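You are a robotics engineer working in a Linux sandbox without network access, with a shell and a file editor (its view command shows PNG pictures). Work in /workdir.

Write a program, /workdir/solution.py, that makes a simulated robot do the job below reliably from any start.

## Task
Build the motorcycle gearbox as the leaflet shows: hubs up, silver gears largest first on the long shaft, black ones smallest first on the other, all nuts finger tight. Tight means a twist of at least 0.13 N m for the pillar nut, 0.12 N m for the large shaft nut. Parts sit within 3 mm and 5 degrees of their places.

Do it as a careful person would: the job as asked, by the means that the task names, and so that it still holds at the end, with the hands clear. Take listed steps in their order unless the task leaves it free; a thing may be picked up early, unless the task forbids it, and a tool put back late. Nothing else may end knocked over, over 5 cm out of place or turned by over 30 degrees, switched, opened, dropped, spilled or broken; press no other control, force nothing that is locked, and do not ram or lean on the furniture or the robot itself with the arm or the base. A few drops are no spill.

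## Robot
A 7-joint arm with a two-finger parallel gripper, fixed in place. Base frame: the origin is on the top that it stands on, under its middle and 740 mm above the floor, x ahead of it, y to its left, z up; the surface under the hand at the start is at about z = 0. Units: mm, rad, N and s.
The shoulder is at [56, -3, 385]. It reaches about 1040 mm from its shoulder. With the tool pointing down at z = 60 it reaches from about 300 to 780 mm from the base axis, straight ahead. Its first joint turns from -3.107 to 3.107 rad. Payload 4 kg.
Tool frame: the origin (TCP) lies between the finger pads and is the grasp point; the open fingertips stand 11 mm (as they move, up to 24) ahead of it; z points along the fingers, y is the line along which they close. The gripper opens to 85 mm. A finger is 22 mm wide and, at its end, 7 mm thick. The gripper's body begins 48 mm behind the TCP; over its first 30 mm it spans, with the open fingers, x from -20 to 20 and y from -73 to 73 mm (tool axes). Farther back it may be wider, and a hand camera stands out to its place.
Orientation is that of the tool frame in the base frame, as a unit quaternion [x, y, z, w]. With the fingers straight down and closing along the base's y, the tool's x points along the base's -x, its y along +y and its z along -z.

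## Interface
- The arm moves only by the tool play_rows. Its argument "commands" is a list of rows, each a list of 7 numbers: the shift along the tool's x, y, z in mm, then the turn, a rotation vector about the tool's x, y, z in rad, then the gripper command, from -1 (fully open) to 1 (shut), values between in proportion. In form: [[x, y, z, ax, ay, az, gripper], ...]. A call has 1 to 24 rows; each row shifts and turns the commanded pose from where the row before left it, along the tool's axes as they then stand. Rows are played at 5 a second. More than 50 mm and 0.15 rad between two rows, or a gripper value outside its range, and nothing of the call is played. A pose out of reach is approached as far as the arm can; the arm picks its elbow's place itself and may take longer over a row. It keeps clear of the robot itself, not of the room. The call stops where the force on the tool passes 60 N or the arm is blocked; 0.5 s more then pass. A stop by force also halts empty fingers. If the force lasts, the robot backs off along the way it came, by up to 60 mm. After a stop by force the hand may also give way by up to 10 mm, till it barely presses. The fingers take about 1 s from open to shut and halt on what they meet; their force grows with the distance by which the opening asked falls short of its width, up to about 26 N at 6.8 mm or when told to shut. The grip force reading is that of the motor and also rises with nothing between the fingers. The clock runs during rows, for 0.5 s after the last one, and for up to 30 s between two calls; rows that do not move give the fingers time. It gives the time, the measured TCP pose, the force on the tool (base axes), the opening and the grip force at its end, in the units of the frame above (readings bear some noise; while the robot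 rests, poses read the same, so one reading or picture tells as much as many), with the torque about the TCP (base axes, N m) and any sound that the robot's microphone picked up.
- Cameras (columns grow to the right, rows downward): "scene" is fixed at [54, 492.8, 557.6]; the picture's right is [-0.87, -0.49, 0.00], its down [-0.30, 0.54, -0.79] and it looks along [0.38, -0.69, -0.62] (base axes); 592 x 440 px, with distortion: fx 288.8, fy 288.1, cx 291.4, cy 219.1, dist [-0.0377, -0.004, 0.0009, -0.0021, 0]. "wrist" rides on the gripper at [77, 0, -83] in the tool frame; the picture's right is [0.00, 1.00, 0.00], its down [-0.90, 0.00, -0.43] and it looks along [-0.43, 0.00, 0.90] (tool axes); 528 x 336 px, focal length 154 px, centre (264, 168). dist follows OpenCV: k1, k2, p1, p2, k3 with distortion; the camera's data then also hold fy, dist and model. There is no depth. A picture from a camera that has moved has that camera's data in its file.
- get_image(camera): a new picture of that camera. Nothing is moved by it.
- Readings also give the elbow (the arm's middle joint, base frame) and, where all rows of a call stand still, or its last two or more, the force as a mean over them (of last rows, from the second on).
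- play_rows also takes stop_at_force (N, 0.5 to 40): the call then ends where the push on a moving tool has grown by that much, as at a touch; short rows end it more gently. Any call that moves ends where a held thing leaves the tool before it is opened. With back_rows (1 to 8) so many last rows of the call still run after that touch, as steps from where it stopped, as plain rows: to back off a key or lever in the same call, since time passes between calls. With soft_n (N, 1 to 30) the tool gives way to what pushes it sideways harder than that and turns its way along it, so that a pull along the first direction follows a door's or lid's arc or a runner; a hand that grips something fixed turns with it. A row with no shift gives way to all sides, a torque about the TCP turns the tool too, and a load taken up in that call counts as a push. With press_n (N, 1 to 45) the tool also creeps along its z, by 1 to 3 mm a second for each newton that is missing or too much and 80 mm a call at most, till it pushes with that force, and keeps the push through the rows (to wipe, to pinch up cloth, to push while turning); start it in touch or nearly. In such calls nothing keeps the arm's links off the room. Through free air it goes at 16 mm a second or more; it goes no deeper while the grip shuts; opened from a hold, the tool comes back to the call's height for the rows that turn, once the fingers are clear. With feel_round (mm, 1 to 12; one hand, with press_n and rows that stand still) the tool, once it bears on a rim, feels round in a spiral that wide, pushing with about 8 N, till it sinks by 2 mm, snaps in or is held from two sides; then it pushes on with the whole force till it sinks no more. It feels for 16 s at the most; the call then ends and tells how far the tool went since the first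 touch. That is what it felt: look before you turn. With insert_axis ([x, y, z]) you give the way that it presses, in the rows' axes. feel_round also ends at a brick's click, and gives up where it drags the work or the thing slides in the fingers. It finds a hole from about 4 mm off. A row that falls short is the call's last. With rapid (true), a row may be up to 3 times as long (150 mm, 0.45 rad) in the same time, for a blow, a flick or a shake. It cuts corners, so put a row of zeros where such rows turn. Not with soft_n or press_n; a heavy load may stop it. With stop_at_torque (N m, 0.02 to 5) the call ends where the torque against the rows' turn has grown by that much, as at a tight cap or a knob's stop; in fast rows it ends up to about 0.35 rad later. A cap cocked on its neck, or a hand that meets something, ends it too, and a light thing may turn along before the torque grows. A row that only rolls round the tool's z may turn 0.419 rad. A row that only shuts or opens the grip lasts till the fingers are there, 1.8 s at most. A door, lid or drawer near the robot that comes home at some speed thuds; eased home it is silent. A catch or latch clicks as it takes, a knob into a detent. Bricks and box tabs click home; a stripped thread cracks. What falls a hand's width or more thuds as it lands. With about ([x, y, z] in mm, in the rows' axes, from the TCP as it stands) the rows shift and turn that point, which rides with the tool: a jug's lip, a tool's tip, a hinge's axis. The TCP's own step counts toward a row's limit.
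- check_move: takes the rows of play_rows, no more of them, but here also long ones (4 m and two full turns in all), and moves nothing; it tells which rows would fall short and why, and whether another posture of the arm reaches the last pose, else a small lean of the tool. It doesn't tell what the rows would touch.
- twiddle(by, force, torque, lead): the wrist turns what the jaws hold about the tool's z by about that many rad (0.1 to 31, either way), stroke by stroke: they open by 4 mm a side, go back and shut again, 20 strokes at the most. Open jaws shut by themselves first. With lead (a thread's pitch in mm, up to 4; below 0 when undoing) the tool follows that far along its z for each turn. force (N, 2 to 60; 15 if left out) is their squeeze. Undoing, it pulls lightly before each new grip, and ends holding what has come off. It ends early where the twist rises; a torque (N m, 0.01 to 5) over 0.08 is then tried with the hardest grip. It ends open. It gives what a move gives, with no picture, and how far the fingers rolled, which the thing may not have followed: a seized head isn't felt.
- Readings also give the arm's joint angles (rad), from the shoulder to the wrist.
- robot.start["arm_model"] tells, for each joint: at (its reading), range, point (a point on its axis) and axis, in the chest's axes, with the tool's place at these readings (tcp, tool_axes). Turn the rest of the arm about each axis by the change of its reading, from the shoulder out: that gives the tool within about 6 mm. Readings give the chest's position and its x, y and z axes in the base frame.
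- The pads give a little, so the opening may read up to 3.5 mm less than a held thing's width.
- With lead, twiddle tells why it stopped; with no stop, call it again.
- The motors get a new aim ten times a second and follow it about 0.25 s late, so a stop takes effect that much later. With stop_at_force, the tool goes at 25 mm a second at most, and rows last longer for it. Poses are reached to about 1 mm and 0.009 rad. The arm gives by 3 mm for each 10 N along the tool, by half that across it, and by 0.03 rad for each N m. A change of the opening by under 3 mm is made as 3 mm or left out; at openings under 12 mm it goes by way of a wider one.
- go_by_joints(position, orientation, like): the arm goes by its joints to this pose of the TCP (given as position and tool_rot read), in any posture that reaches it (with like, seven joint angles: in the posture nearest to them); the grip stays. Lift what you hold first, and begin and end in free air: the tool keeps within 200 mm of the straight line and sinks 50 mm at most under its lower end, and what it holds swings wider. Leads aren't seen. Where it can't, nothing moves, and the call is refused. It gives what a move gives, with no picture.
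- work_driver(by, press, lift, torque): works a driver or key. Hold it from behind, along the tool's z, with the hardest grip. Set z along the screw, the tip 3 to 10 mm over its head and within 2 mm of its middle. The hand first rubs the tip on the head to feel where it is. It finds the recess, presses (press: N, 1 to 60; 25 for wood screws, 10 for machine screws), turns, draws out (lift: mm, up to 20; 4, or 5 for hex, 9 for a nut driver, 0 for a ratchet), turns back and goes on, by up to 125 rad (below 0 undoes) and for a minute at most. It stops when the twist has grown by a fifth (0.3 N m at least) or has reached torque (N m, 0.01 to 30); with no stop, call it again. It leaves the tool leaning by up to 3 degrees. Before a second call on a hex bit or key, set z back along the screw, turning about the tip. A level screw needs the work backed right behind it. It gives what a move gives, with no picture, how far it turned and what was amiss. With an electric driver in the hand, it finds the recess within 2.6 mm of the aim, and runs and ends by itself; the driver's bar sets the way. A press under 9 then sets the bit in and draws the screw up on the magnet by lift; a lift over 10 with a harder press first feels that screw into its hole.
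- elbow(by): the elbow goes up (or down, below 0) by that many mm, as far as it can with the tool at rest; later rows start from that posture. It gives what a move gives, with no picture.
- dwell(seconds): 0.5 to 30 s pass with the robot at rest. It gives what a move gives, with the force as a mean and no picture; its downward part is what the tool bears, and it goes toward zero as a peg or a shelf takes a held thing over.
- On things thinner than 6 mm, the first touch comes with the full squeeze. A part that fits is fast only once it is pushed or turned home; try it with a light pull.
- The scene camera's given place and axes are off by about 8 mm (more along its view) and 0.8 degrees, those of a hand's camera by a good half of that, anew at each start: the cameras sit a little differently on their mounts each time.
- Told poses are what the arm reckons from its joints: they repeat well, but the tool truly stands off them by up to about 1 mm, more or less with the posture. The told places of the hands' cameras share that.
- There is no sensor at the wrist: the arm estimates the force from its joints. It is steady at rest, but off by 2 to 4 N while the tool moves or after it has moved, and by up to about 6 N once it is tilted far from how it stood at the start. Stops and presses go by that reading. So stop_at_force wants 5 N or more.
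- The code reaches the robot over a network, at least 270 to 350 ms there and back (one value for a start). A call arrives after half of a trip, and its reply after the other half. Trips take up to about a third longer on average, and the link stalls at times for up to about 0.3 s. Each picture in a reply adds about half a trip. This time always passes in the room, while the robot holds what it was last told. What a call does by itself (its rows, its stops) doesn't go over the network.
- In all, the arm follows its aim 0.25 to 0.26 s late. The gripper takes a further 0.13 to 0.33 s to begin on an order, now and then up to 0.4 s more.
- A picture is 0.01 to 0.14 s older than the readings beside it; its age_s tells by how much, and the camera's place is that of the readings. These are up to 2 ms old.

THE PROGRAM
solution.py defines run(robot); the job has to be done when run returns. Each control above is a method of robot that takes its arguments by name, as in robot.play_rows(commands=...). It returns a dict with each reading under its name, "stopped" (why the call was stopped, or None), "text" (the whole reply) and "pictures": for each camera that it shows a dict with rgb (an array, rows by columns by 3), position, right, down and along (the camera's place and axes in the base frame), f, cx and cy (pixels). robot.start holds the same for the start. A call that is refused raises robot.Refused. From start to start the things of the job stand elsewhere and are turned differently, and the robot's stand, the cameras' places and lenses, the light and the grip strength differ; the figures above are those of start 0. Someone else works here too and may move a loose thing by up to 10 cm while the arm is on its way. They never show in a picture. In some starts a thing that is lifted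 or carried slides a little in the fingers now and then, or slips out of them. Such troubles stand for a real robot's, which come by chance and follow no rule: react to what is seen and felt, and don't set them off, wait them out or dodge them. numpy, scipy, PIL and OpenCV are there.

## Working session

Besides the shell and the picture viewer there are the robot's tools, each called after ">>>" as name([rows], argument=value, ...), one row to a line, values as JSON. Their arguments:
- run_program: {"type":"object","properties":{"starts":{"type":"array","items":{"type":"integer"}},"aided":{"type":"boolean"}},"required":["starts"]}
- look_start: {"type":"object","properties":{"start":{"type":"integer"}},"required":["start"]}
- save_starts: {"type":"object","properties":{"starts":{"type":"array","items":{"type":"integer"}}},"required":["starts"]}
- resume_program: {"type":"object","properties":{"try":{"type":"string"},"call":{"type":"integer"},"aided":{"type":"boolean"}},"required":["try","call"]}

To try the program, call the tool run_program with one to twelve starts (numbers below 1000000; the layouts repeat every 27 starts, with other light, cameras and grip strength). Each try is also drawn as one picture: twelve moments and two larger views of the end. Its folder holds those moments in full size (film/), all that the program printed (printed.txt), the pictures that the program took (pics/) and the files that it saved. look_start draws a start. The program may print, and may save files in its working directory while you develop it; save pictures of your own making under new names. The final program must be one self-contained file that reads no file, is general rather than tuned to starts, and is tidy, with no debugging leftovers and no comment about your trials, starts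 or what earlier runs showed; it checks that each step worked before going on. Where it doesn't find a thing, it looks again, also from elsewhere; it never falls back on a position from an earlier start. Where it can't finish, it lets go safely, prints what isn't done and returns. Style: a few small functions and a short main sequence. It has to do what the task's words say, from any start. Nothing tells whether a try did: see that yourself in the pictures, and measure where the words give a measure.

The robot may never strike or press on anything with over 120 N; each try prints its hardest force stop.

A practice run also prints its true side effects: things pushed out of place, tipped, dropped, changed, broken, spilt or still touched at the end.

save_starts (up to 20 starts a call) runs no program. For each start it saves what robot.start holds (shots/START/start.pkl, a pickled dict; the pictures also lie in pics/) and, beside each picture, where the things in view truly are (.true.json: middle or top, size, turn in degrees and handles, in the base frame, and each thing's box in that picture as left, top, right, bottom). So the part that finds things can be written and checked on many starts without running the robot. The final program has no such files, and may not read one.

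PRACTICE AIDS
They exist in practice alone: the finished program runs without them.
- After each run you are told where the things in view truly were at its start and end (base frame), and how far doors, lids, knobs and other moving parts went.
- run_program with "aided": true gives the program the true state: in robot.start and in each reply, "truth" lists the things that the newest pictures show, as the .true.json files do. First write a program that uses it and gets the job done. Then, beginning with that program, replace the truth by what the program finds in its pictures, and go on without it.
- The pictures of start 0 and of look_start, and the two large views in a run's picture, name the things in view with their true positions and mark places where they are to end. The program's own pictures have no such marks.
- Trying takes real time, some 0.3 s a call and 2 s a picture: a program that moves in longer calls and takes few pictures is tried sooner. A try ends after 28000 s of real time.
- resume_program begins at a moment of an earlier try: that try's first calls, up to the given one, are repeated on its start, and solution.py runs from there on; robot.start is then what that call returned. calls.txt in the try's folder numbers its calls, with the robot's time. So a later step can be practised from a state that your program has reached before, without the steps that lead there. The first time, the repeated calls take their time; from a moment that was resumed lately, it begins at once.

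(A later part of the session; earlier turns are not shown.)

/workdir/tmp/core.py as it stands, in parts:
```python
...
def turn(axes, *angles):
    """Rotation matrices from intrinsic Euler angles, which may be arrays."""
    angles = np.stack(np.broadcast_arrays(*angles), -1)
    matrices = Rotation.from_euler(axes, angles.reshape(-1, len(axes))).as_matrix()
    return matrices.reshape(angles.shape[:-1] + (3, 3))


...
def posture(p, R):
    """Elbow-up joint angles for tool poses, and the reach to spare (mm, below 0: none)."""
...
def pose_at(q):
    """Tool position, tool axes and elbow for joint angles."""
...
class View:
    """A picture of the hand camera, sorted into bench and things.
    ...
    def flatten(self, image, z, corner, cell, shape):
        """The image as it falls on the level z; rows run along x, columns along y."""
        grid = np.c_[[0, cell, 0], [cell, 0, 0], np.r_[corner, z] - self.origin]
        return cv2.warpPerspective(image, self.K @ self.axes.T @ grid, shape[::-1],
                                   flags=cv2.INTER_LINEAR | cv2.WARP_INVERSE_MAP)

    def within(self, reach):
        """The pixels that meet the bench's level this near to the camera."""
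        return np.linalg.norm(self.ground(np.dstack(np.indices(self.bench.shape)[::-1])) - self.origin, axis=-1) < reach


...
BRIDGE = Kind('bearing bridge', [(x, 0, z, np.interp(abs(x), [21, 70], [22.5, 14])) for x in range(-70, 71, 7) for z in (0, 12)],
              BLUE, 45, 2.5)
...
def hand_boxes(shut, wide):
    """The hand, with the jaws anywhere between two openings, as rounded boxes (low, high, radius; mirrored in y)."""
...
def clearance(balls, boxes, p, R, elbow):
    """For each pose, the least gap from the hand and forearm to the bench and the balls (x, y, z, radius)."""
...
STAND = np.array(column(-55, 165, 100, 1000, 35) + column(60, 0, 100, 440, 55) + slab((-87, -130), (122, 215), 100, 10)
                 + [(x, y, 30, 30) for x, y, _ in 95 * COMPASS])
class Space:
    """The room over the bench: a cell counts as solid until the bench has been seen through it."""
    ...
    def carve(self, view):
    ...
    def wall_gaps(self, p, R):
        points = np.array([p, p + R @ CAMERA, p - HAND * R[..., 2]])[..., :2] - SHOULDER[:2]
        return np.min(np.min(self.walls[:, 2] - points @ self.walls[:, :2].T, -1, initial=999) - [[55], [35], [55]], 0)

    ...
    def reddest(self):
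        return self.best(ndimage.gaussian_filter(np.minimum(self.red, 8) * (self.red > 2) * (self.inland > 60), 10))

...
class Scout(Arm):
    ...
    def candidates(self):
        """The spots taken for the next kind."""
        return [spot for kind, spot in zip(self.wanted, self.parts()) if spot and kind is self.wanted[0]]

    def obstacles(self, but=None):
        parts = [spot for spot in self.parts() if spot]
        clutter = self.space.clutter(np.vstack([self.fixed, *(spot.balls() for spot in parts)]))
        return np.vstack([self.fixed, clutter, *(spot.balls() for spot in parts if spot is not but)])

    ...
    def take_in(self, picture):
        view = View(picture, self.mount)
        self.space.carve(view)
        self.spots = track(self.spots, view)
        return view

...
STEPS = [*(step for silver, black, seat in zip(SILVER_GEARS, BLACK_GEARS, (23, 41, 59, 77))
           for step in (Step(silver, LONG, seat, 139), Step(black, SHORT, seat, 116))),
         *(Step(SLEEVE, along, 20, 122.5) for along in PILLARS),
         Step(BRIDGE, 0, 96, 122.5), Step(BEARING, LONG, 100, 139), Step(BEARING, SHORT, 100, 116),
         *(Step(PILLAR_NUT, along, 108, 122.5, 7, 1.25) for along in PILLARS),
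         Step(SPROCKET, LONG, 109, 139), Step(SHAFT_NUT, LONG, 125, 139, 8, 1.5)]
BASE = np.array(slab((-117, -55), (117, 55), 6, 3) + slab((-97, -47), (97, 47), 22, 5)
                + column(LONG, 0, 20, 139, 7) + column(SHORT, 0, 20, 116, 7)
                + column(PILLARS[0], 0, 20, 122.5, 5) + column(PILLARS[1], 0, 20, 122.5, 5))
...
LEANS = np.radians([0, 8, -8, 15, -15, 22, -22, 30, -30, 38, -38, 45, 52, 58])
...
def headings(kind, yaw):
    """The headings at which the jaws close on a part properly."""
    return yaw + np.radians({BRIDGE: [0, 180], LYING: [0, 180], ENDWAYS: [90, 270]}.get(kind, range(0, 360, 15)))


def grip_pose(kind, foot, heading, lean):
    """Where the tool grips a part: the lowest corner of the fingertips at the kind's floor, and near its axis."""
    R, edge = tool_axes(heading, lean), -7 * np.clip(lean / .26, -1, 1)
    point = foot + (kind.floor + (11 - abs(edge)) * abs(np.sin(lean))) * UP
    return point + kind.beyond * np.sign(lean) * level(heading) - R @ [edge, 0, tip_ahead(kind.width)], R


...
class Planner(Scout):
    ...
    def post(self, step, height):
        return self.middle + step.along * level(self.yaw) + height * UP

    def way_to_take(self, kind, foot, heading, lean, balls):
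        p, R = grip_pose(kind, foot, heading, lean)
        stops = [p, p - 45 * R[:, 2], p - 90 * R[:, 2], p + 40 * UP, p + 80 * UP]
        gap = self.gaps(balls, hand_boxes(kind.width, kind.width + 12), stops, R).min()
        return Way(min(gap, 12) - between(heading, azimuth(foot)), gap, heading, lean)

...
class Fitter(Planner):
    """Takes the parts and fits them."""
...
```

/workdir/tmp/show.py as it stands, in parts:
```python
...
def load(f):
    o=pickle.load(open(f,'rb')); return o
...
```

```bash
cd /workdir; cat src/f_job.py
```

```text
# ---------------------------------------------------------------- the job

# A part goes on the post `along` the base's middle line. Its foot meets the post at the height `entry`
# and ends at `seat`; a nut is screwed for the last `thread` mm of the way.
Step = namedtuple('Step', 'kind along seat entry thread pitch', defaults=(0, 0))
LONG, SHORT, PILLARS = 21, -21, (70, -70)
STEPS = [*(step for silver, black, seat in zip(SILVER_GEARS, BLACK_GEARS, (23, 41, 59, 77))
           for step in (Step(silver, LONG, seat, 139), Step(black, SHORT, seat, 116))),
         *(Step(SLEEVE, along, 20, 122.5) for along in PILLARS),
         Step(BRIDGE, 0, 96, 122.5), Step(BEARING, LONG, 100, 139), Step(BEARING, SHORT, 100, 116),
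         *(Step(PILLAR_NUT, along, 108, 122.5, 7, 1.25) for along in PILLARS),
         Step(SPROCKET, LONG, 109, 139), Step(SHAFT_NUT, LONG, 125, 139, 8, 1.5)]
BASE = np.array(slab((-117, -55), (117, 55), 6, 3) + slab((-97, -47), (97, 47), 22, 5)
                + column(LONG, 0, 20, 139, 7) + column(SHORT, 0, 20, 116, 7)
                + column(PILLARS[0], 0, 20, 122.5, 5) + column(PILLARS[1], 0, 20, 122.5, 5))
OVER = 165.     # a foot at this height passes over the posts
TOUCH = 7       # N
TIGHT = .18     # N m: what the nuts need, and the error of the reading
LEANS = np.radians([0, 8, -8, 15, -15, 22, -22, 30, -30, 38, -38, 45, 52, 58])
FLAT_LEANS = np.radians([70, 64, 58])   # a gear gripped like this
TIPPED = np.radians(-65)                # and let go like this tips over

# How the tool is to stand, the least room that leaves, and how far it takes the part (a height, or a stroke's angle).
Way = namedtuple('Way', 'worth gap heading lean extent', defaults=(0,))


def headings(kind, yaw):
    """The headings at which the jaws close on a part properly."""
    return yaw + np.radians({BRIDGE: [0, 180], LYING: [0, 180], ENDWAYS: [90, 270]}.get(kind, range(0, 360, 15)))


def grip_pose(kind, foot, heading, lean):
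    """Where the tool grips a part: the lowest corner of the fingertips at the kind's floor, and near its axis."""
    R, edge = tool_axes(heading, lean), -7 * np.clip(lean / .26, -1, 1)
    point = foot + (kind.floor + (11 - abs(edge)) * abs(np.sin(lean))) * UP
    return point + kind.beyond * np.sign(lean) * level(heading) - R @ [edge, 0, tip_ahead(kind.width)], R


def held_as(kind, lean):
    """A gripped part's foot in the tool frame, and the lean at which the part is upright."""
    p, R = grip_pose(kind, np.zeros(3), 0., lean)
    if kind is LYING:
        return ([38 * np.sign(lean), 0, 9.5] - p) @ R, lean - np.copysign(np.pi / 2, lean)
    return -p @ R, lean


class Planner(Scout):
    """Chooses how the tool stands for each part of the job."""

    def __init__(self, robot):
        super().__init__(robot, [step.kind for step in STEPS])
        self.middle = self.yaw = None

    def prepare(self):
        self.jaws(30)
        self.line(np.r_[self.p[:2], max(self.p[2], 340)])
        self.middle, self.yaw = self.study()
        self.fixed = np.vstack([STAND, np.c_[self.middle + BASE[:, :3] @ turn('Z', self.yaw).T, BASE[:, 3]]])
        self.take_stock()

    def post(self, step, height):
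        return self.middle + step.along * level(self.yaw) + height * UP

    def way_to_take(self, kind, foot, heading, lean, balls):
        p, R = grip_pose(kind, foot, heading, lean)
        stops = [p, p - 45 * R[:, 2], p - 90 * R[:, 2], p + 40 * UP, p + 80 * UP]
        gap = self.gaps(balls, hand_boxes(kind.width, kind.width + 12), stops, R).min()
        return Way(min(gap, 12) - between(heading, azimuth(foot)), gap, heading, lean)

    def way_to_fit(self, step, hold, heading, lean, balls):
        """The extent is the lowest height to which the hand can bring the part's foot."""
        R, rest = tool_axes(heading, lean), step.seat + step.thread
        drops = np.array([0] if step.thread else [38, 30, 24, 18, 14, 10, 6, 3, 0])
        heights = np.r_[OVER, step.entry, rest + drops[drops <= max(step.entry - 14 - rest, 10)]]
        stops = [self.post(step, height) - R @ hold for height in heights]
        gaps = np.minimum.accumulate(self.gaps(balls, hand_boxes(step.kind.width + 3, step.kind.width + 10), stops, R))
        last = np.flatnonzero(gaps >= min(gaps[2], 2))[-1]
        worth = min(gaps[last], 6) - (heights[last] - rest) / 5 - between(heading, azimuth(stops[0]))
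        return Way(worth, gaps[last], heading, lean, heights[last])

    def plan(self, step, spot):
        """The ways to take the part and to fit it, at one lean: with room, little lean and little drop."""
        balls, plans = self.obstacles(but=spot), []
        there, here = (balls[apart(balls, place) < 450] for place in (spot.foot, self.middle))
        for lean in LEANS[abs(LEANS) > .45] if spot.kind is LYING else LEANS:
            hold, upright = held_as(spot.kind, lean)
            cost = 2 * max(abs(lean), abs(upright))
            if not plans or max(plans)[0] < 2 - cost:
                take = max(self.way_to_take(spot.kind, spot.foot, h, lean, there) for h in headings(spot.kind, spot.yaw))
                fit = max(self.way_to_fit(step, hold, h, upright, here) for h in headings(step.kind, self.yaw))
                drop = fit.extent - step.seat - step.thread
                plans.append((min(take.gap / 2 - .5, fit.gap, 2) - cost - drop / 20, take, fit))
        return max(plans)[1:]

    def plan_shift(self, spot, kinds, leans):
        """The roomiest way to grip a part as one of these kinds, and a free place in easy reach to bring it to."""
        balls = self.obstacles(but=spot)
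        kind, take = max(((kind, self.way_to_take(kind, spot.foot, heading, lean, balls))
                          for kind in kinds for heading, lean in product(headings(kind, spot.yaw), leans)),
                         key=lambda pair: min(pair[1].gap, 10) - abs(pair[1].lean - leans[0]))
        free = np.minimum(self.space.CELL * ndimage.distance_transform_edt(~self.space.under(balls)), self.space.inland - 40)
        awkward = abs(apart(self.space.places, SHOULDER) - 520) / 4 + 40 * abs(azimuth(self.space.places))
        return kind, take, self.space.best(np.minimum(free, 110) - awkward)

    def way_to_screw(self, step):
        """The longest stroke, at the least lean, that the arm can make round the nut."""
        balls, boxes, ways = self.obstacles(), hand_boxes(step.kind.width + 3, step.kind.width + 12), []
        balls = balls[apart(balls, self.middle) < 450]
        for stroke, lean, heading in product(np.radians([180, 120, 60]), LEANS[:9], headings(step.kind, 0)):
            bound = 3 + stroke / 2 - 5 * abs(lean)
            if not ways or max(ways).worth < bound:
                p, R = map(np.array, zip(*(grip_pose(step.kind, self.post(step, step.seat), h, lean)
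                                           for h in heading - np.linspace(0, stroke, 7))))
                q, spare = posture(p, R)
                if spare.min() > 0 and abs(np.diff(q, axis=0)).max() < 1:
                    gap = self.gaps(balls, boxes, np.vstack([p, p + 45 * UP]), np.vstack([R, R])).min()
                    ways.append(Way(bound + min(gap - 2, 0) + min(spare.min() / 40 - 1, 0), gap, heading, lean, stroke))
        if not ways:
            raise Stuck(f'the {step.kind.name} is out of reach')
        return max(ways)


class Fitter(Planner):
    """Takes the parts and fits them."""
    taken_at = None

    def holds(self, kind):
        return -4 < self.width() - kind.width < 6

    def take(self, spot, kind, way):
        """Hover for a last look, grip the part and lift it."""
        foot, heading = spot.foot, way.heading
        self.jaws(kind.width + 12)
        p, R = grip_pose(kind, foot, heading, way.lean)
        self.travel(p - 90 * R[:, 2], R)
        self.look()
        if spot.family not in (ROUND, SLEEVE):
            heading = min(headings(kind, spot.yaw), key=lambda h: between(h, way.heading))
        if spot not in self.candidates() or apart(spot.foot, foot) > 10 or between(heading, way.heading) > .13:
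            raise Trouble(f'the {kind.name} is no longer where it was')
        if self.way_to_take(kind, spot.foot, heading, way.lean, self.obstacles(but=spot)).gap < min(way.gap - 4, 0):
            raise Trouble(f'something is in the way of the {kind.name}')
        p, R = grip_pose(kind, spot.foot, heading, way.lean)
        self.follow([(p - 40 * R[:, 2], R)])
        self.line(p, stop_at_force=TOUCH)
        if np.linalg.norm(self.p - p) < 3.5:
            self.jaws(0)
        if self.opening or not self.holds(kind):
            spot.failed_grips += 1
            raise Trouble(f'the fingers missed the {kind.name}')
        points = (spot.balls()[:, :3] - p) @ R
        self.load, self.taken_at = [(points.min(0), points.max(0), 0)], (self.p, self.R)
        self.space.solid[:, self.space.under(spot.balls())] = False
        self.spots.remove(spot)
        if not (self.line(self.p + 80 * UP) and self.holds(kind)):
            raise Trouble(f'the {kind.name} did not come up')

    def shift(self, spot, kind, take, place, lean):
        """Bring a part to another place."""
        balls = self.obstacles(but=spot)
        put = max(self.way_to_take(kind, place, heading, lean, balls) for heading in headings(SLEEVE, 0))
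        if min(take.gap, put.gap) < -12:
            raise Trouble(f'the {kind.name} is out of reach')
        self.take(spot, kind, take)
        self.set_down(*grip_pose(kind, place, put.heading, lean))

    def make_room(self, spot, kinds):
        kind, take, place = self.plan_shift(spot, kinds, LEANS)
        self.shift(spot, kind, take, place, take.lean)
        raise Trouble(f'there is no room to fit the {kind.name}')

    def turn_over(self, spot):
        kind, take, place = self.plan_shift(spot, [spot.kind.upturned()], FLAT_LEANS)
        if take.gap < 0:
            self.make_room(spot, [kind])
        self.shift(spot, kind, take, place + 50 * UP, TIPPED)
        raise Trouble(f'the {kind.name} lies on its hub')

    def lower(self, step, hold, way):
        """Lower the held part along its post, feeling for the way; the height that its foot came to."""
        def height():
            return (self.p + self.R @ hold)[2]
        goal = way.extent - 3 * (way.extent == step.seat + step.thread)
        for reach in 4, 4, 7, 7, None:
            self.line(self.p + (goal - height()) * UP, stop_at_force=TOUCH)
            if height() < way.extent + 2 or not reach or not self.holds(step.kind):
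                return height()
            if step.kind in BLACK_GEARS and height() < step.seat + 13:  # tooth on tooth
                self.line(self.p - 2 * UP)
                for angle in .26, -.52, .26:
                    self.twist(self.post(step, 0), angle)
            else:
                self.feel(reach, 8 if height() > step.entry - 4 else 12)

    def press_home(self, step, way):
        """Straddle the post and press on the part just let go; how far it is felt to stand above its seat."""
        kind = step.kind
        opening = 14 if kind is SLEEVE else 20 if kind.width < 30 else 24
        p, R = grip_pose(kind, self.post(step, step.seat + kind.height - kind.floor), way.heading, way.lean)
        if kind.width < opening + 4 or self.gaps(self.fixed, hand_boxes(opening, opening)[1:], [p], R)[0] < 1:
            return 0
        for force in 12, 25:
            self.line(np.r_[self.p[:2], max(self.p[2] + kind.height - kind.floor, p[2]) + 8])
            self.jaws(opening)
            self.line(np.r_[self.p[:2], p[2] - 5], stop_at_force=force)
            if self.p[2] < p[2] + 3:
                return 0
        return self.p[2] - p[2]

    def regrip(self, step, hold, height):
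        self.jaws(step.kind.width + 10)
        self.line(self.post(step, height) - self.R @ hold, stop_at_force=TOUCH)
        self.jaws(0)
        if not self.holds(step.kind):
            raise Trouble(f'the {step.kind.name} is not on its post')

    def check_fall(self, step, hold, way):
        """Make sure that a part which slipped out right over its post has fallen on to it."""
        def on_bench():
            return len(self.candidates()) == self.wanted.count(step.kind)
        if way.extent == step.seat + step.thread:
            self.regrip(step, hold, way.extent)
            return self.let_go()
        self.withdraw()
        self.sweep(320, enough=on_bench)
        if on_bench():
            raise Trouble(f'the {step.kind.name} slipped from the fingers')

    def put_on(self, step, hold, way):
        """Bring the held part on to its post and down to its seat, gripping it anew where it hangs."""
        R = tool_axes(way.heading, way.lean)
        self.travel(self.post(step, OVER) - R @ hold, R)
        for _ in range(3):
            height, held = self.lower(step, hold, way), self.holds(step.kind)
            if height > step.entry - 4 and held:
                raise Trouble(f'the {step.kind.name} does not go on')
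            self.let_go()
            if height > step.entry - 4:
                return self.check_fall(step, hold, way)
            if height < step.seat + 2 or not (excess := self.press_home(step, way)):
                return None
            self.regrip(step, hold, step.seat + excess)
        raise Stuck(f'the {step.kind.name} does not go down to its seat')

    def torque(self, centre):
        """The torque on the tool about the upright through `centre`."""
        return self.now['moment'][2] + np.cross(self.p - centre, self.now['force'])[2] / 1000

    def stroke(self, kind, centre, angle):
        """Grip the nut, turn it and let go: the angle made, and the torque that it bore at the end."""
        idle = self.torque(centre)
        self.jaws(0)
        if not self.holds(kind):
            raise Trouble(f'the {kind.name} is not on its post')
        made = self.twist(centre, -angle, stop_at_torque=.25)
        for _ in range(15 if self.now['stopped'] else 0):
            made += self.twist(centre, -.04)
            if self.torque(centre) - idle > TIGHT + .12:
                break
        borne = self.torque(centre)
        self.jaws(kind.width + 12)
        return -made, borne - self.torque(centre)

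    def screw(self, step):
        """Turn the nut down its thread, stroke by stroke, until it is tight."""
        centre, way, strokes = self.post(step, step.seat), self.way_to_screw(step), []
        p, R = grip_pose(step.kind, centre, way.heading, way.lean)
        self.persist(self.travel, p + 45 * UP, R)
        self.line(p, stop_at_force=TOUCH)
        needed = 2 * np.pi * (step.thread / step.pitch + .3)
        while len(strokes) < 2.5 * needed / way.extent:
            angle, torque = self.stroke(step.kind, centre, way.extent)
            strokes.append((angle, torque))
            if np.sum(strokes, 0)[0] > needed and min(torque, np.mean(strokes[-3:], 0)[1]) > TIGHT:
                return
            self.follow((centre + Z @ (p - centre), Z @ R) for Z in turn('Z', np.linspace(-angle, 0, int(angle / .13) + 2)[1:]))
        raise Stuck(f'the {step.kind.name} does not get tight')

    def let_go(self):
        self.load = []
        self.jaws(max(self.width() + 10, 29))

    def set_down(self, p, R):
        self.travel(p + 80 * UP, R)
        self.line(p - 3 * UP, stop_at_force=TOUCH)
        self.let_go()

    def rise(self, height):
        if self.p[2] < height - 3:
            self.line(np.r_[self.p[:2], height])

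    def withdraw(self):
        """Put back what the hand still holds, and rise clear of the work."""
        if self.load and self.width() > 10:
            self.rise(OVER + 70)
        if self.load and self.width() > 10:
            self.set_down(*self.taken_at)
        if not self.opening:
            self.let_go()
        self.rise(OVER + 30)

    def fit(self, step):
        spot = self.find()
        if spot.kind.teeth and spot.failed_grips > 1:
            self.turn_over(spot)
        take, way = self.plan(step, spot)
        if min(take.gap, way.gap) < -12:
            self.make_room(spot, [LYING, ENDWAYS] if spot.kind is LYING else [spot.kind])
        self.take(spot, spot.kind, take)
        self.put_on(step, held_as(spot.kind, take.lean)[0], way)
        if step.thread:
            self.screw(step)
        self.fixed = np.vstack([self.fixed, step.kind.balls(self.post(step, step.seat), self.yaw)])
        self.wanted.pop(0)

    def persist(self, action, *arguments):
        """Do something, beginning anew from above after each setback."""
        for _ in range(12):
            try:
                self.withdraw()
                return action(*arguments)
            except Trouble as trouble:
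                reason = str(trouble)
        raise Stuck(reason)


def run(robot):
    fitter = Fitter(robot)
    try:
        fitter.persist(fitter.prepare)
        for step in STEPS:
            fitter.persist(fitter.fit, step)
        print('The gearbox is built.')
    except (Stuck, robot.Refused) as reason:
        print(f'Stopped: {reason}. Not done:', ', '.join(kind.name for kind in fitter.wanted))
    with suppress(Stuck, robot.Refused):
        fitter.persist(fitter.rise, 280)
```

```bash
cd /workdir/runs; ls 025_start204; head -60 025_start204/log.txt | cut -c1-260; grep -E "TROUBLE|left the|PARTS|END" 025_start204/log.txt | cut -c1-150 | head -30
```

```text
calls.txt
film
film.png
log.txt
pics
pics.pkl
printed.txt
solution.py
 withdraw  [call 0 t=0 pic 0]
 prepare  [call 0 t=0 pic 0]
  . 1 1r  p=[ 547.5 -121.5  343.1] F=[0. 0. 0.] Mz=0.01 w=30.4 q3=0.9 
  . 2 1r  p=[ 547.5 -121.5  343.1] F=[-0.1  0.   0. ] Mz=0.01 w=30.4 q3=0.9 
  look_at [516. -88.   0.] 420 0.00 [call 3 t=3 pic 1]
   travel [440.4 -73.4 337. ] h-11l0 [call 3 t=3 pic 1]
  look_at [ 252. -272.    0.] 420 0.00 [call 5 t=12 pic 2]
   travel [ 207.6 -209.1  337. ] h-55l0 [call 5 t=12 pic 2]
  look_at [ -76. -272.    0.] 420 0.00 [call 7 t=16 pic 3]
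   travel [ -41.6 -203.1  337. ] h-117l0 [call 7 t=16 pic 3]
  look_at [268. 160.   0.] 420 0.00 [call 9 t=21 pic 4]
   travel [207.  113.1 337. ] h38l0 [call 9 t=21 pic 4]
    refused go_by_joints it found no way there; nothing moved
    . 10 12r  p=[ 218.  -130.4  337.3] F=[ 0.8 -2.1 -0.3] Mz=-0.07 w=30.4 q3=-0.8 
  look_at [516. 304.   0.] 420 0.00 [call 12 t=33 pic 5]
   travel [451.9 261.3 337. ] h34l0 [call 12 t=33 pic 5]
  look_at [740. 104.   0.] 420 0.00 [call 14 t=37 pic 6]
   travel [663.9  92.4 337. ] h9l-0 [call 14 t=37 pic 6]
  look_at [ 180. -544.    0.] 420 0.00 [call 16 t=40 pic 7]
   travel [ 163.4 -468.8  337. ] h-78l0 [call 16 t=40 pic 7]
  look_at [ 412. -392.    0.] 420 0.00 [call 21 t=52 pic 8]
   travel [ 360.6 -334.7  337. ] h-48l0 [call 21 t=52 pic 8]
  look_at [ -68. -480.    0.] 420 0.00 [call 23 t=56 pic 9]
   travel [ -48.2 -405.6  337. ] h-105l0 [call 23 t=56 pic 9]
  look_at [452. 472.   0.] 420 0.00 [call 25 t=60 pic 10]
   travel [402.8 412.8 337. ] h50l0 [call 25 t=60 pic 10]
  look_at [ 328.6 -131.4    0. ] 330 -1.60 [call 28 t=70 pic 11]
   travel [364.5 -63.2 247. ] h-118l0 [call 28 t=70 pic 11]
  look_at [340. -32.   0.] 280 -1.60 [call 30 t=77 pic 12]
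   travel [351.   44.2 197. ] h-98l0 [call 30 t=77 pic 12]
  look_at [409.5 -39.9   0. ] 300 0 [call 32 t=80 pic 13]
   travel [333.  -31.2 217. ] h-7l0 [call 32 t=80 pic 13]
  look_at [270.5 -24.1   0. ] 330 0 [call 34 t=87 pic 14]
   travel [279.2  52.5 247. ] h-97l0 [call 34 t=87 pic 14]
  look_at [340. -32.   0.] 280 1.60 [call 36 t=94 pic 15]
   travel [ 333.5 -108.7  197. ] h85l0 [call 36 t=94 pic 15]
  look_at [351.4  67.4   0. ] 330 1.60 [call 39 t=109 pic 16]
   travel [370.9  -7.1 247. ] h105l0 [call 39 t=109 pic 16]
  TROUBLE the base is not in sight
 withdraw  [call 41 t=112 pic 17]
 prepare  [call 41 t=112 pic 17]
  . 42 1r  p=[370.7  -7.2 247.2] F=[-0.3 -0.6  0.2] Mz=-0.2 w=30.4 q3=0.0 
  . 43 3r  p=[370.1  -6.9 340.3] F=[ 1.3  0.  -1.1] Mz=-0.16 w=30.4 q3=-0.0 
  look_at [372.  -8.   0.] 420 0.00 [call 44 t=121 pic 18]
   travel [295.  -6. 337.] h-1l-0 [call 44 t=121 pic 18]
  look_at [ 172. -296.    0.] 420 0.00 [call 46 t=128 pic 19]
   travel [ 144.8 -224.   337. ] h-69l0 [call 46 t=128 pic 19]
  look_at [-108. -288.    0.] 420 0.00 [call 48 t=133 pic 20]
   travel [ -69.2 -221.5  337. ] h-120l0 [call 48 t=133 pic 20]
  look_at [ 132. -560.    0.] 420 0.00 [call 50 t=137 pic 21]
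   travel [ 122.2 -483.6  337. ] h-83l0 [call 50 t=137 pic 21]
  look_at [ 452. -336.    0.] 420 0.00 [call 52 t=141 pic 22]
   travel [ 393.5 -285.9  337. ] h-41l0 [call 52 t=141 pic 22]
  look_at [668.   8.   0.] 420 0.00 [call 54 t=144 pic 23]
   travel [591.   7. 337.] h1l0 [call 54 t=144 pic 23]
  look_at [492. 304.   0.] 420 0.00 [call 56 t=148 pic 24]
   travel [429.  259.7 337. ] h35l0 [call 56 t=148 pic 24]
  look_at [212. 224.   0.] 420 0.00 [call 58 t=152 pic 25]
   travel [168.8 160.3 337. ] h56l0 [call 58 t=152 pic 25]
  look_at [796. 160.   0.] 420 0.00 [call 60 t=155 pic 26]
  TROUBLE the base is not in sight
  TROUBLE the base is not in sight
  TROUBLE the base is not in sight
  TROUBLE the base is not in sight
  TROUBLE the base is not in sight
 PARTS [ 538.6 -274.9    0. ] 51.23757682318956 [  3.8   5.7   2.7   9.1 -12.   -2.9] <largest silver gear [ 110.6 -476.3    0. ] y78 s254 n53> <small
    TROUBLE the pillar nut is not on its post
   TROUBLE the pillar nut is not in sight
   TROUBLE the pillar nut is not in sight
   TROUBLE the pillar nut is not in sight
   TROUBLE the pillar nut is not in sight
   TROUBLE the pillar nut is not in sight
   TROUBLE the pillar nut is not in sight
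   TROUBLE the pillar nut is not in sight
   TROUBLE the pillar nut is not in sight
   TROUBLE the pillar nut is not in sight
   TROUBLE the pillar nut is not in sight
   TROUBLE the pillar nut is not in sight
 END cpu 349.27901525
```

```bash
cd /workdir; cat tmp/mont.py; cat tmp/e1.py; ls tmp; ls shots | tr '\n' ' '
```

```text
import sys,pickle,numpy as np,cv2
from PIL import Image
run=sys.argv[1]; idx=[int(a) for a in sys.argv[2].split(',')]; sc=float(sys.argv[3]) if len(sys.argv)>3 else 1.5
P=pickle.load(open(f'/workdir/runs/{run}/pics.pkl','rb'))
ims=[]
for i in idx:
    im=cv2.resize(P[i]['rgb'],None,fx=sc,fy=sc,interpolation=cv2.INTER_CUBIC).copy()
    cv2.putText(im,str(i),(5,20),0,.7,(255,255,0),2); ims.append(im)
c=2 if len(ims)>1 else 1
while len(ims)%c: ims.append(ims[0]*0)
Image.fromarray(np.vstack([np.hstack(ims[i:i+c]) for i in range(0,len(ims),c)])).save('/workdir/tmp/m.png')
import sys,pickle; sys.path.insert(0,'/workdir/tmp')
from core import *
np.set_printoptions(precision=1,suppress=True,linewidth=200)
P=pickle.load(open('/workdir/runs/022_start157/pics.pkl','rb'))
m=np.array([0.8,-0.3,0.8,6.,-2.8,-0.4]); spots=[]
for i,p in enumerate(P[:52]):
    v=View(p,m); spots=track(spots,v)
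    g=[(round(g[SLEEVE][0],1),g[SLEEVE][1]) for g in standing_sleeves(v) if apart(g[SLEEVE][1],np.array([550,1]))<30]
    print(i,g,[(s.kind.name,s.foot,round(s.scores[s.kind],1),len(s.sightings)) for s in spots if apart(s.foot,np.array([550,1]))<40 and s.kind is not BRIDGE])
a.png
b.png
build.sh
cal.py
cal13.npy
cal2.py
cal3.py
cal4.py
cal67.npy
cal94.npy
col.py
collect.py
core.py
d1.py
d10.py
d11.py
d12.py
d13.py
d14.py
d15.py
d16.py
d2.py
d3.py
d4.py
d5.py
d6.py
d7.py
d8.py
d9.py
dbg.py
dense.py
ds.py
e1.py
ed.py
exp9.py
geo.py
k13.npy
k67.npy
k94.npy
kin.py
lay.py
lib0.py
m.png
m0.png
m18.png
m9.png
meas.py
mont.py
o1.py
o2.py
o3.py
rows.pkl
short.py
show.py
sol_collect.py
src_022
stalls.py
t1.py
tab.py
v.py
x1.py
0 1 10 11 12 13 14 15 16 17 18 19 2 20 21 22 23 24 25 26 27 28 29 3 4 5 6 7 8 9 
```

```bash
cd /workdir; python tmp/mont.py 025_start204 0,1,12,13,14,16 1.3; python - <<E
import json
for t in json.load(open('/workdir/shots/15/pics/000_scene.true.json')) if False else []: pass
import glob; print(glob.glob('/workdir/shots/15/*'))
E
```

```text
['/workdir/shots/15/start.pkl', '/workdir/shots/15/pics']
```

View /workdir/tmp/m.png

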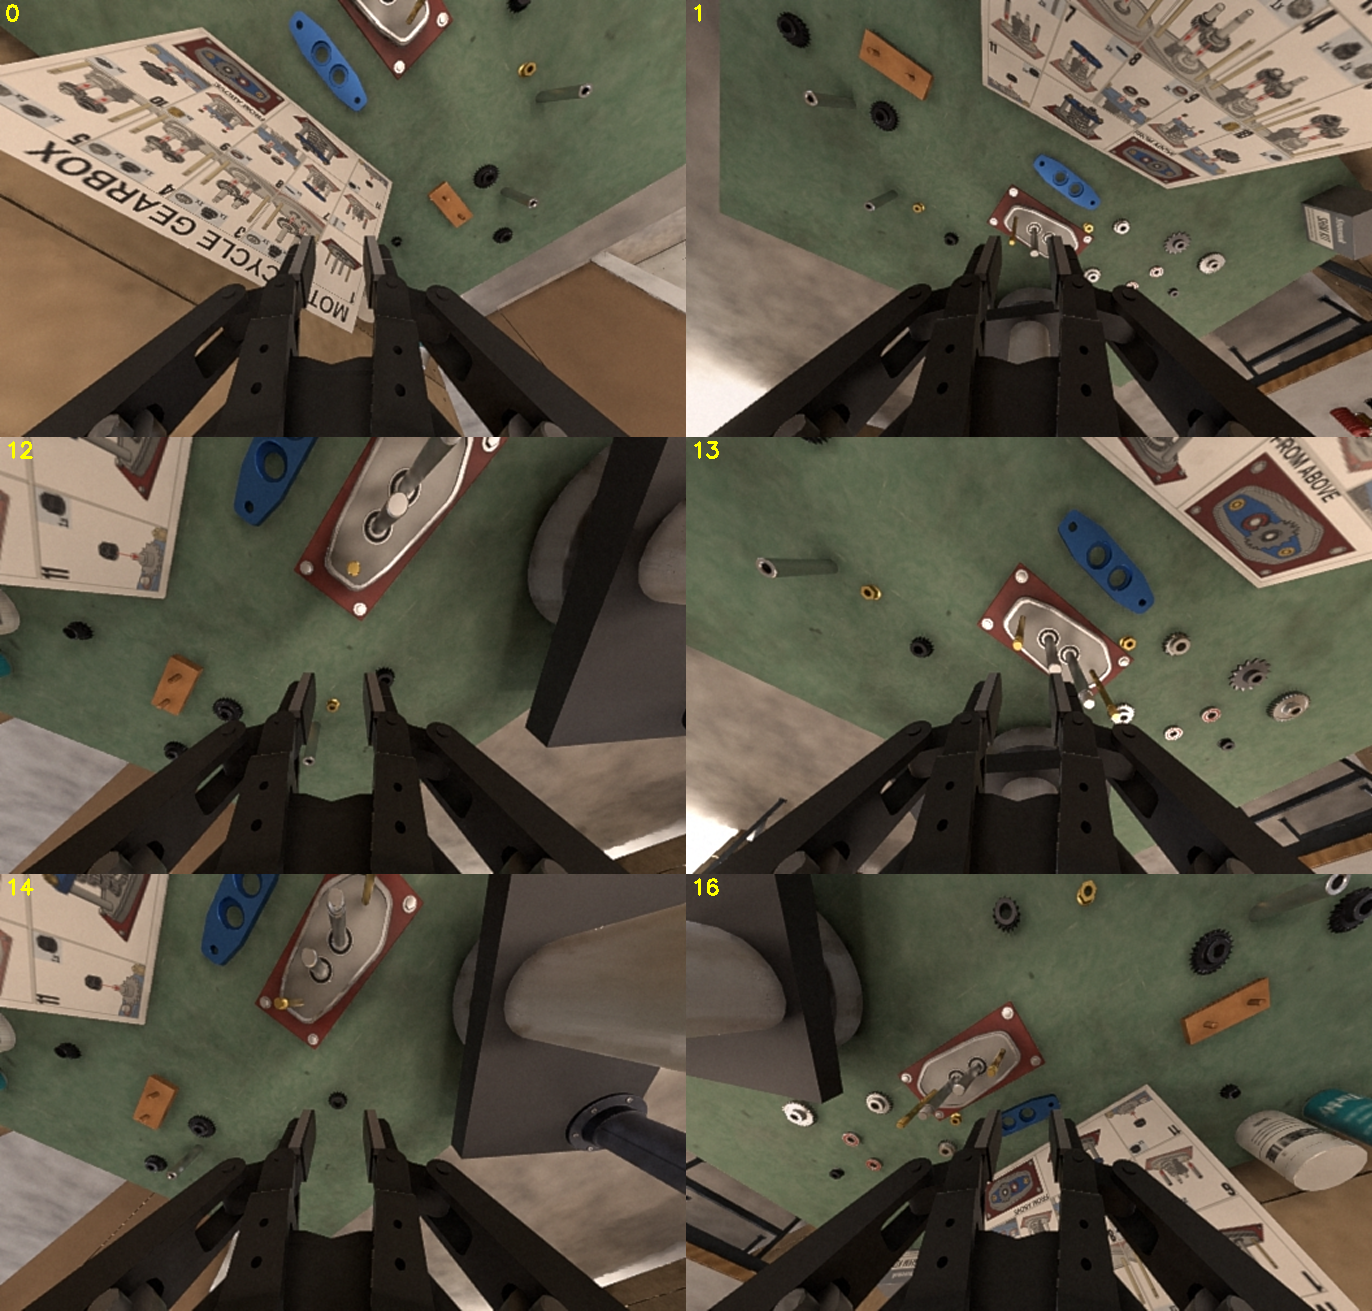

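```bash
cd /workdir; cat > tmp/e2.py <<'E'
import sys,pickle; sys.path.insert(0,'/workdir/tmp')
from core import *
from PIL import Image
np.set_printoptions(precision=2,suppress=True,linewidth=200)
P=pickle.load(open('/workdir/runs/025_start204/pics.pkl','rb'))
m=np.array([3.8,5.7,2.7,9.1,-12.,-2.9])
views=[View(p,m) for p in P[:17]]
rough=np.array([340,-32,0.])
corner, red, bench = rough[:2] - 200, 1e-6, 1e-6
for view in views:
    weight = (300 / np.linalg.norm(view.origin - rough)) ** 4 * view.within(650)
    reds, greens = ([view.flatten((mask * weight).astype('f4'), z, corner, 1, (400, 400)) for z in (0, 6)] for mask in (view.red, view.bench))
    red, bench = red + np.minimum(*reds), bench + np.maximum(*greens)
S=Space()
for v in views[:11]: S.carve(v)
im=np.dstack([red/red.max(),bench/bench.max(),bench<red+.02])
im2=cv2.resize(np.dstack([np.minimum(S.red,8)/8,S.inland>60,S.red>2]).astype('f4')[60:190,60:190],(400,400),interpolation=0)
v=views[13]; im3=cv2.resize(np.dstack([v.red,v.bench,v.wood]).astype('f4'),(628,400),interpolation=0)
Image.fromarray((np.hstack([im,im2,im3])*255).astype('u1')).save('tmp/m.png')
print(S.reddest())
E
python tmp/e2.py; python - <<E
import json
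for t in json.load(open('/workdir/shots/15/pics/000_scene.true.json')): print(t)
E
```

```text
[340. -32.   0.]
time_s
things
```

View /workdir/tmp/m.png

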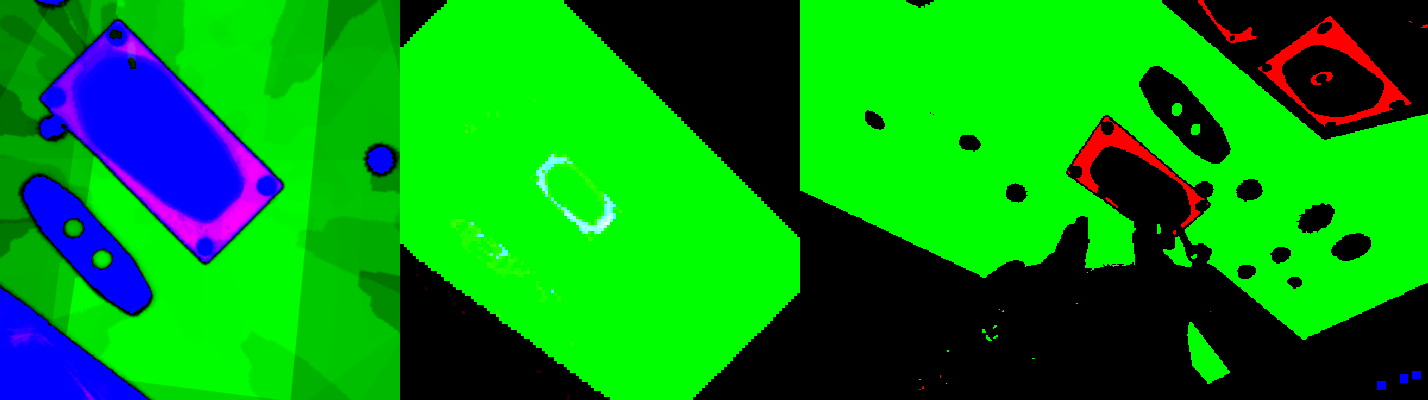

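```bash
cd /workdir/runs; for s in 191 194 197 206; do echo == $s; grep -E "TROUBLE|left the|PARTS|END" 025_start$s/log.txt | cut -c1-110 | uniq -c | head -12; done; grep -A12 "fit bearing bridge" 025_start191/log.txt | cut -c1-200 | head -30; grep "stroke ->" 025_start197/log.txt | tr -d '\n' | sed 's/ *stroke ->/;/g'
```

```text
== 191
      1  PARTS [249.4 301.6   0. ] 270.03873742749045 [-2.6 -1.1 -6.4 -6.8 -5.4 -2.9] <largest silver gear [482.1  42.
     12   TROUBLE the bearing bridge is out of reach
      1  END cpu 56.487642444
== 194
      1  PARTS [248.8 400.1   0. ] 269.95117926583595 [-1.5 -3.4 -3.7  6.3 -8.5  2.2] <largest silver gear [297.1  78.
      1     . 141 0r  p=[254.  465.5 197.2] F=[ 0.3  0.  -0.2] Mz=-0.06 w=0.0 q3=-0.0 heard: thud stopped: the held th
      1     TROUBLE a move was cut short
      1    . 167 2r  p=[279.4 192.9 115.2] F=[ 0.5 -0.3 -0.8] Mz=0.08 w=0.0 q3=-0.0 stopped in row 2: the held thing l
      1    TROUBLE the smallest silver gear did not come up
      1    . 257 2r  p=[408.1 130.4 105.8] F=[-0.2  1.3 -0.5] Mz=-0.1 w=0.0 q3=-0.0 stopped in row 2: the held thing l
      1    TROUBLE the shaft bearing did not come up
      1     . 269 0r  p=[348.5 265.1 157.4] F=[-0.5  0.5  0.6] Mz=-0.1 w=0.0 q3=0.0 heard: thud stopped: the held thin
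      1     TROUBLE a move was cut short
      1    . 298 2r  p=[339.6 324.2 105.2] F=[ 0.6  0.8 -1.3] Mz=0.01 w=0.0 q3=0.0 stopped in row 2: the held thing le
      1    TROUBLE the shaft bearing did not come up
     11    TROUBLE the shaft bearing is not in sight
== 197
      1  PARTS [318.6 -34.5   0. ] 224.97243005257462 [ 7.6  2.7 -6.4  8.  -1.5  3.6] <largest silver gear [  38.4 -24
      1     . 324 15r {'stop_at_torque': 0.25} p=[255.2 -72.3 134.3] F=[ 0.6 -0.8  0.3] Mz=0.02 w=0.0 q3=0.1 stopped i
      1  END cpu 57.933728777
== 206
      1  PARTS [388.  -35.3   0. ] 315.15704903409295 [ 2.7 -5.9 -4.7 -0.9 -1.6  6.2] <largest silver gear [ 566.1 -14
      1    TROUBLE the largest silver gear is no longer where it was
      1     . 221 0r  p=[226.4 -26.3 196.5] F=[-0.4 -0.2  0.7] Mz=-0.29 w=0.0 q3=-0.0 heard: thud stopped: the held th
      1     TROUBLE a move was cut short
     12    TROUBLE the front sprocket is not in sight
      1  END cpu 163.236373912
 fit bearing bridge@0 [call 200 t=450 pic 40]
   look_at [487.8 657.    0. ] 266.00 0 [call 200 t=450 pic 40]
    travel [458.6 612.2 205.9] h57l15 [call 200 t=450 pic 40]
  find -> <bearing bridge [489.1 656.8   0. ] y-79 s65 n11>
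  plan -> (gap -26.2 h-79 l-22 z0.0) (gap 12.6 h450 l-22 z96.0)
  plan_shift -> bearing bridge (gap -26.2 h-79 l-22 z0.0) [468. -16.   0.]
  TROUBLE the bearing bridge is out of reach
 withdraw  [call 202 t=453 pic 41]
 fit bearing bridge@0 [call 202 t=453 pic 41]
   look_at [489.1 656.8   0. ] 266.00 0 [call 202 t=453 pic 41]
    travel [459.9 612.1 205.9] h57l15 [call 202 t=453 pic 41]
  find -> <bearing bridge [489.1 656.8   0. ] y-79 s77 n12>
  plan -> (gap -26.2 h-79 l-22 z0.0) (gap 12.6 h450 l-22 z96.0)
  plan_shift -> bearing bridge (gap -26.2 h-79 l-22 z0.0) [468. -16.   0.]
  TROUBLE the bearing bridge is out of reach
 withdraw  [call 204 t=456 pic 42]
 fit bearing bridge@0 [call 204 t=456 pic 42]
   look_at [489.1 656.8   0. ] 266.00 0 [call 204 t=456 pic 42]
    travel [459.9 612.1 205.9] h57l15 [call 204 t=456 pic 42]
  find -> <bearing bridge [489.1 656.8   0. ] y-79 s90 n13>
  plan -> (gap -26.2 h-79 l-22 z0.0) (gap 12.6 h450 l-22 z96.0)
  plan_shift -> bearing bridge (gap -26.2 h-79 l-22 z0.0) [468. -16.   0.]
  TROUBLE the bearing bridge is out of reach
 withdraw  [call 206 t=459 pic 43]
 fit bearing bridge@0 [call 206 t=459 pic 43]
   look_at [489.1 656.8   0. ] 266.00 0 [call 206 t=459 pic 43]
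    travel [459.9 612.1 205.9] h57l15 [call 206 t=459 pic 43]
  find -> <bearing bridge [489.1 656.8   0. ] y-79 s102 n14>
  plan -> (gap -26.2 h-79 l-22 z0.0) (gap 12.6 h450 l-22 z96.0)
  plan_shift -> bearing bridge (gap -26.2 h-79 l-22 z0.0) [468. -16.   0.]
; 2.09 0.01; 2.09 -0.02; 2.09 0.03; 2.09 0.02; 2.09 -0.01; 2.09 0.04; 2.09 0.01; 2.09 0.06; 2.09 0.05; 2.08 0.08; 2.09 0.04; 2.09 0.05; 2.09 -0.03; 2.09 0.05; 2.41 -0.03; 2.09 0.00; 2.09 0.01; 2.09 0.04; 2.09 0.00; 2.09 0.02; 2.09 -0.01; 2.09 -0.01; 2.08 0.00; 2.09 0.06; 2.09 0.05; 2.08 0.01; 2.08 0.03; 2.09 0.03; 2.09 0.03; 2.08 0.03; 2.07 -0.09; 0.46 0.14; 0.53 0.23; 1.19 0.02; 0.77 0.22; 2.09 0.12; 0.78 0.21; 3.14 0.02; 3.14 -0.02; 3.14 -0.01; 3.14 -0.01; 3.14 0.06; 3.14 -0.01; 3.14 -0.01; 3.14 -0.01; 3.14 0.03; 3.14 0.04; 3.14 0.02; 3.20 0.24; 0.11 0.27; 1.74 0.04; 0.73 -0.04; 3.14 -0.14; 1.22 0.26; 2.87 0.00; 0.77 0.02; 0.82 0.01; 0.78 0.06; 1.88 0.04; 0.85 -0.00; 0.29 0.23; 0.45 0.18; 0.81 0.04; 3.14 -0.08; 0.84 0.07; 3.14 -0.07; 0.88 -0.04
```

```bash
cd /workdir; python tmp/mont.py 025_start191 40,41 1.3; cat > tmp/rp.py <<'E'
import sys,pickle,re; sys.path.insert(0,'/workdir/tmp')
from core import *
import core
from PIL import Image
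np.set_printoptions(precision=2,suppress=True,linewidth=200)
class R0:
    start=dict(position=[400,0,300],tool_rot=[0,1,0,0]); Refused=KeyError
def load(run):
    P=pickle.load(open(f'/workdir/runs/{run}/pics.pkl','rb'))
    l=[l for l in open(f'/workdir/runs/{run}/log.txt') if 'PARTS' in l][0]
    m=re.match(r' *PARTS \[(.*?)\] (\S+) \[(.*?)\]',l)
    return P,np.array(m[1].split(),float),np.radians(float(m[2])),np.array(m[3].split(),float)
def replay(run,n,done=0):
    P,mid,yaw,mount=load(run)
    F=Fitter(R0()); F.mount,F.middle,F.yaw=mount,mid,yaw
    F.fixed=np.vstack([STAND, np.c_[F.middle + BASE[:, :3] @ turn('Z', F.yaw).T, BASE[:, 3]]])
    for p in P[:n]: F.take_in(p)
    for s in STEPS[:done]:
        F.fixed=np.vstack([F.fixed, s.kind.balls(F.post(s, s.seat), F.yaw)]); F.wanted.pop(0)
    return F,P
E
cat > tmp/e3.py <<'E'
from rp import *
F,P=replay('025_start191',42,10)
spot=F.candidates()[0]; print(spot.foot,spot.yaw,F.space.walls)
balls=F.obstacles(but=spot)
for h in headings(BRIDGE,spot.yaw):
  for lean in sorted(LEANS):
    p,R=grip_pose(BRIDGE,spot.foot,h,lean)
    q,sp=posture(p,R)
    print(round(np.degrees(h)),round(np.degrees(lean)),'spare',round(sp),'wall',F.space.wall_gaps(p[None],R[None]),'clear',clearance(balls,hand_boxes(45,57),*pose_at(q[None])),'gap',round(F.way_to_take(BRIDGE,spot.foot,h,lean,balls).gap))
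E
cd tmp; OMP_NUM_THREADS=1 python e3.py
```

```text
[489.11 656.84   0.  ] -1.371079610065631 [[   0.98    0.17  757.24]
 [   0.71    0.71 1074.8 ]
 [   0.16    0.99 1025.85]
 [  -0.01    1.    945.8 ]
 [  -0.71    0.71  780.65]
 [   0.71   -0.71  622.25]
 [   0.93   -0.38  643.74]
 [   1.      0.    656.  ]]
-79 -38 spare 60 wall [132.5] clear [-43.54] gap -44
-79 -30 spare 42 wall [140.22] clear [-35.61] gap -36
-79 -22 spare 19 wall [148.54] clear [-26.18] gap -26
-79 -15 spare -5 wall [156.21] clear [-15.89] gap -55
-79 -8 spare -29 wall [163.47] clear [-12.78] gap -79
-79 0 spare -58 wall [165.51] clear [-0.79] gap -108
-79 8 spare -89 wall [165.49] clear [12.02] gap -147
-79 15 spare -117 wall [161.38] clear [3.34] gap -183
-79 22 spare -147 wall [123.41] clear [0.16] gap -221
-79 30 spare -182 wall [82.17] clear [9.] gap -263
-79 38 spare -215 wall [43.98] clear [24.99] gap -305
-79 45 spare -244 wall [13.65] clear [35.37] gap -339
-79 52 spare -271 wall [-13.31] clear [45.11] gap -372
-79 58 spare -292 wall [-33.45] clear [49.77] gap -398
101 -38 spare -215 wall [43.98] clear [24.99] gap -305
101 -30 spare -182 wall [82.17] clear [9.] gap -263
101 -22 spare -147 wall [123.41] clear [0.16] gap -221
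101 -15 spare -117 wall [161.38] clear [3.34] gap -183
101 -8 spare -89 wall [165.49] clear [21.01] gap -147
101 0 spare -58 wall [165.51] clear [24.68] gap -108
101 8 spare -29 wall [163.47] clear [8.86] gap -79
101 15 spare -5 wall [156.21] clear [-12.12] gap -55
101 22 spare 19 wall [148.54] clear [-26.18] gap -26
101 30 spare 42 wall [140.22] clear [-35.61] gap -36
101 38 spare 60 wall [132.5] clear [-43.54] gap -44
101 45 spare 71 wall [126.38] clear [-57.3] gap -57
101 52 spare 76 wall [120.93] clear [-55.38] gap -57
101 58 spare 61 wall [116.87] clear [-57.63] gap -58
```

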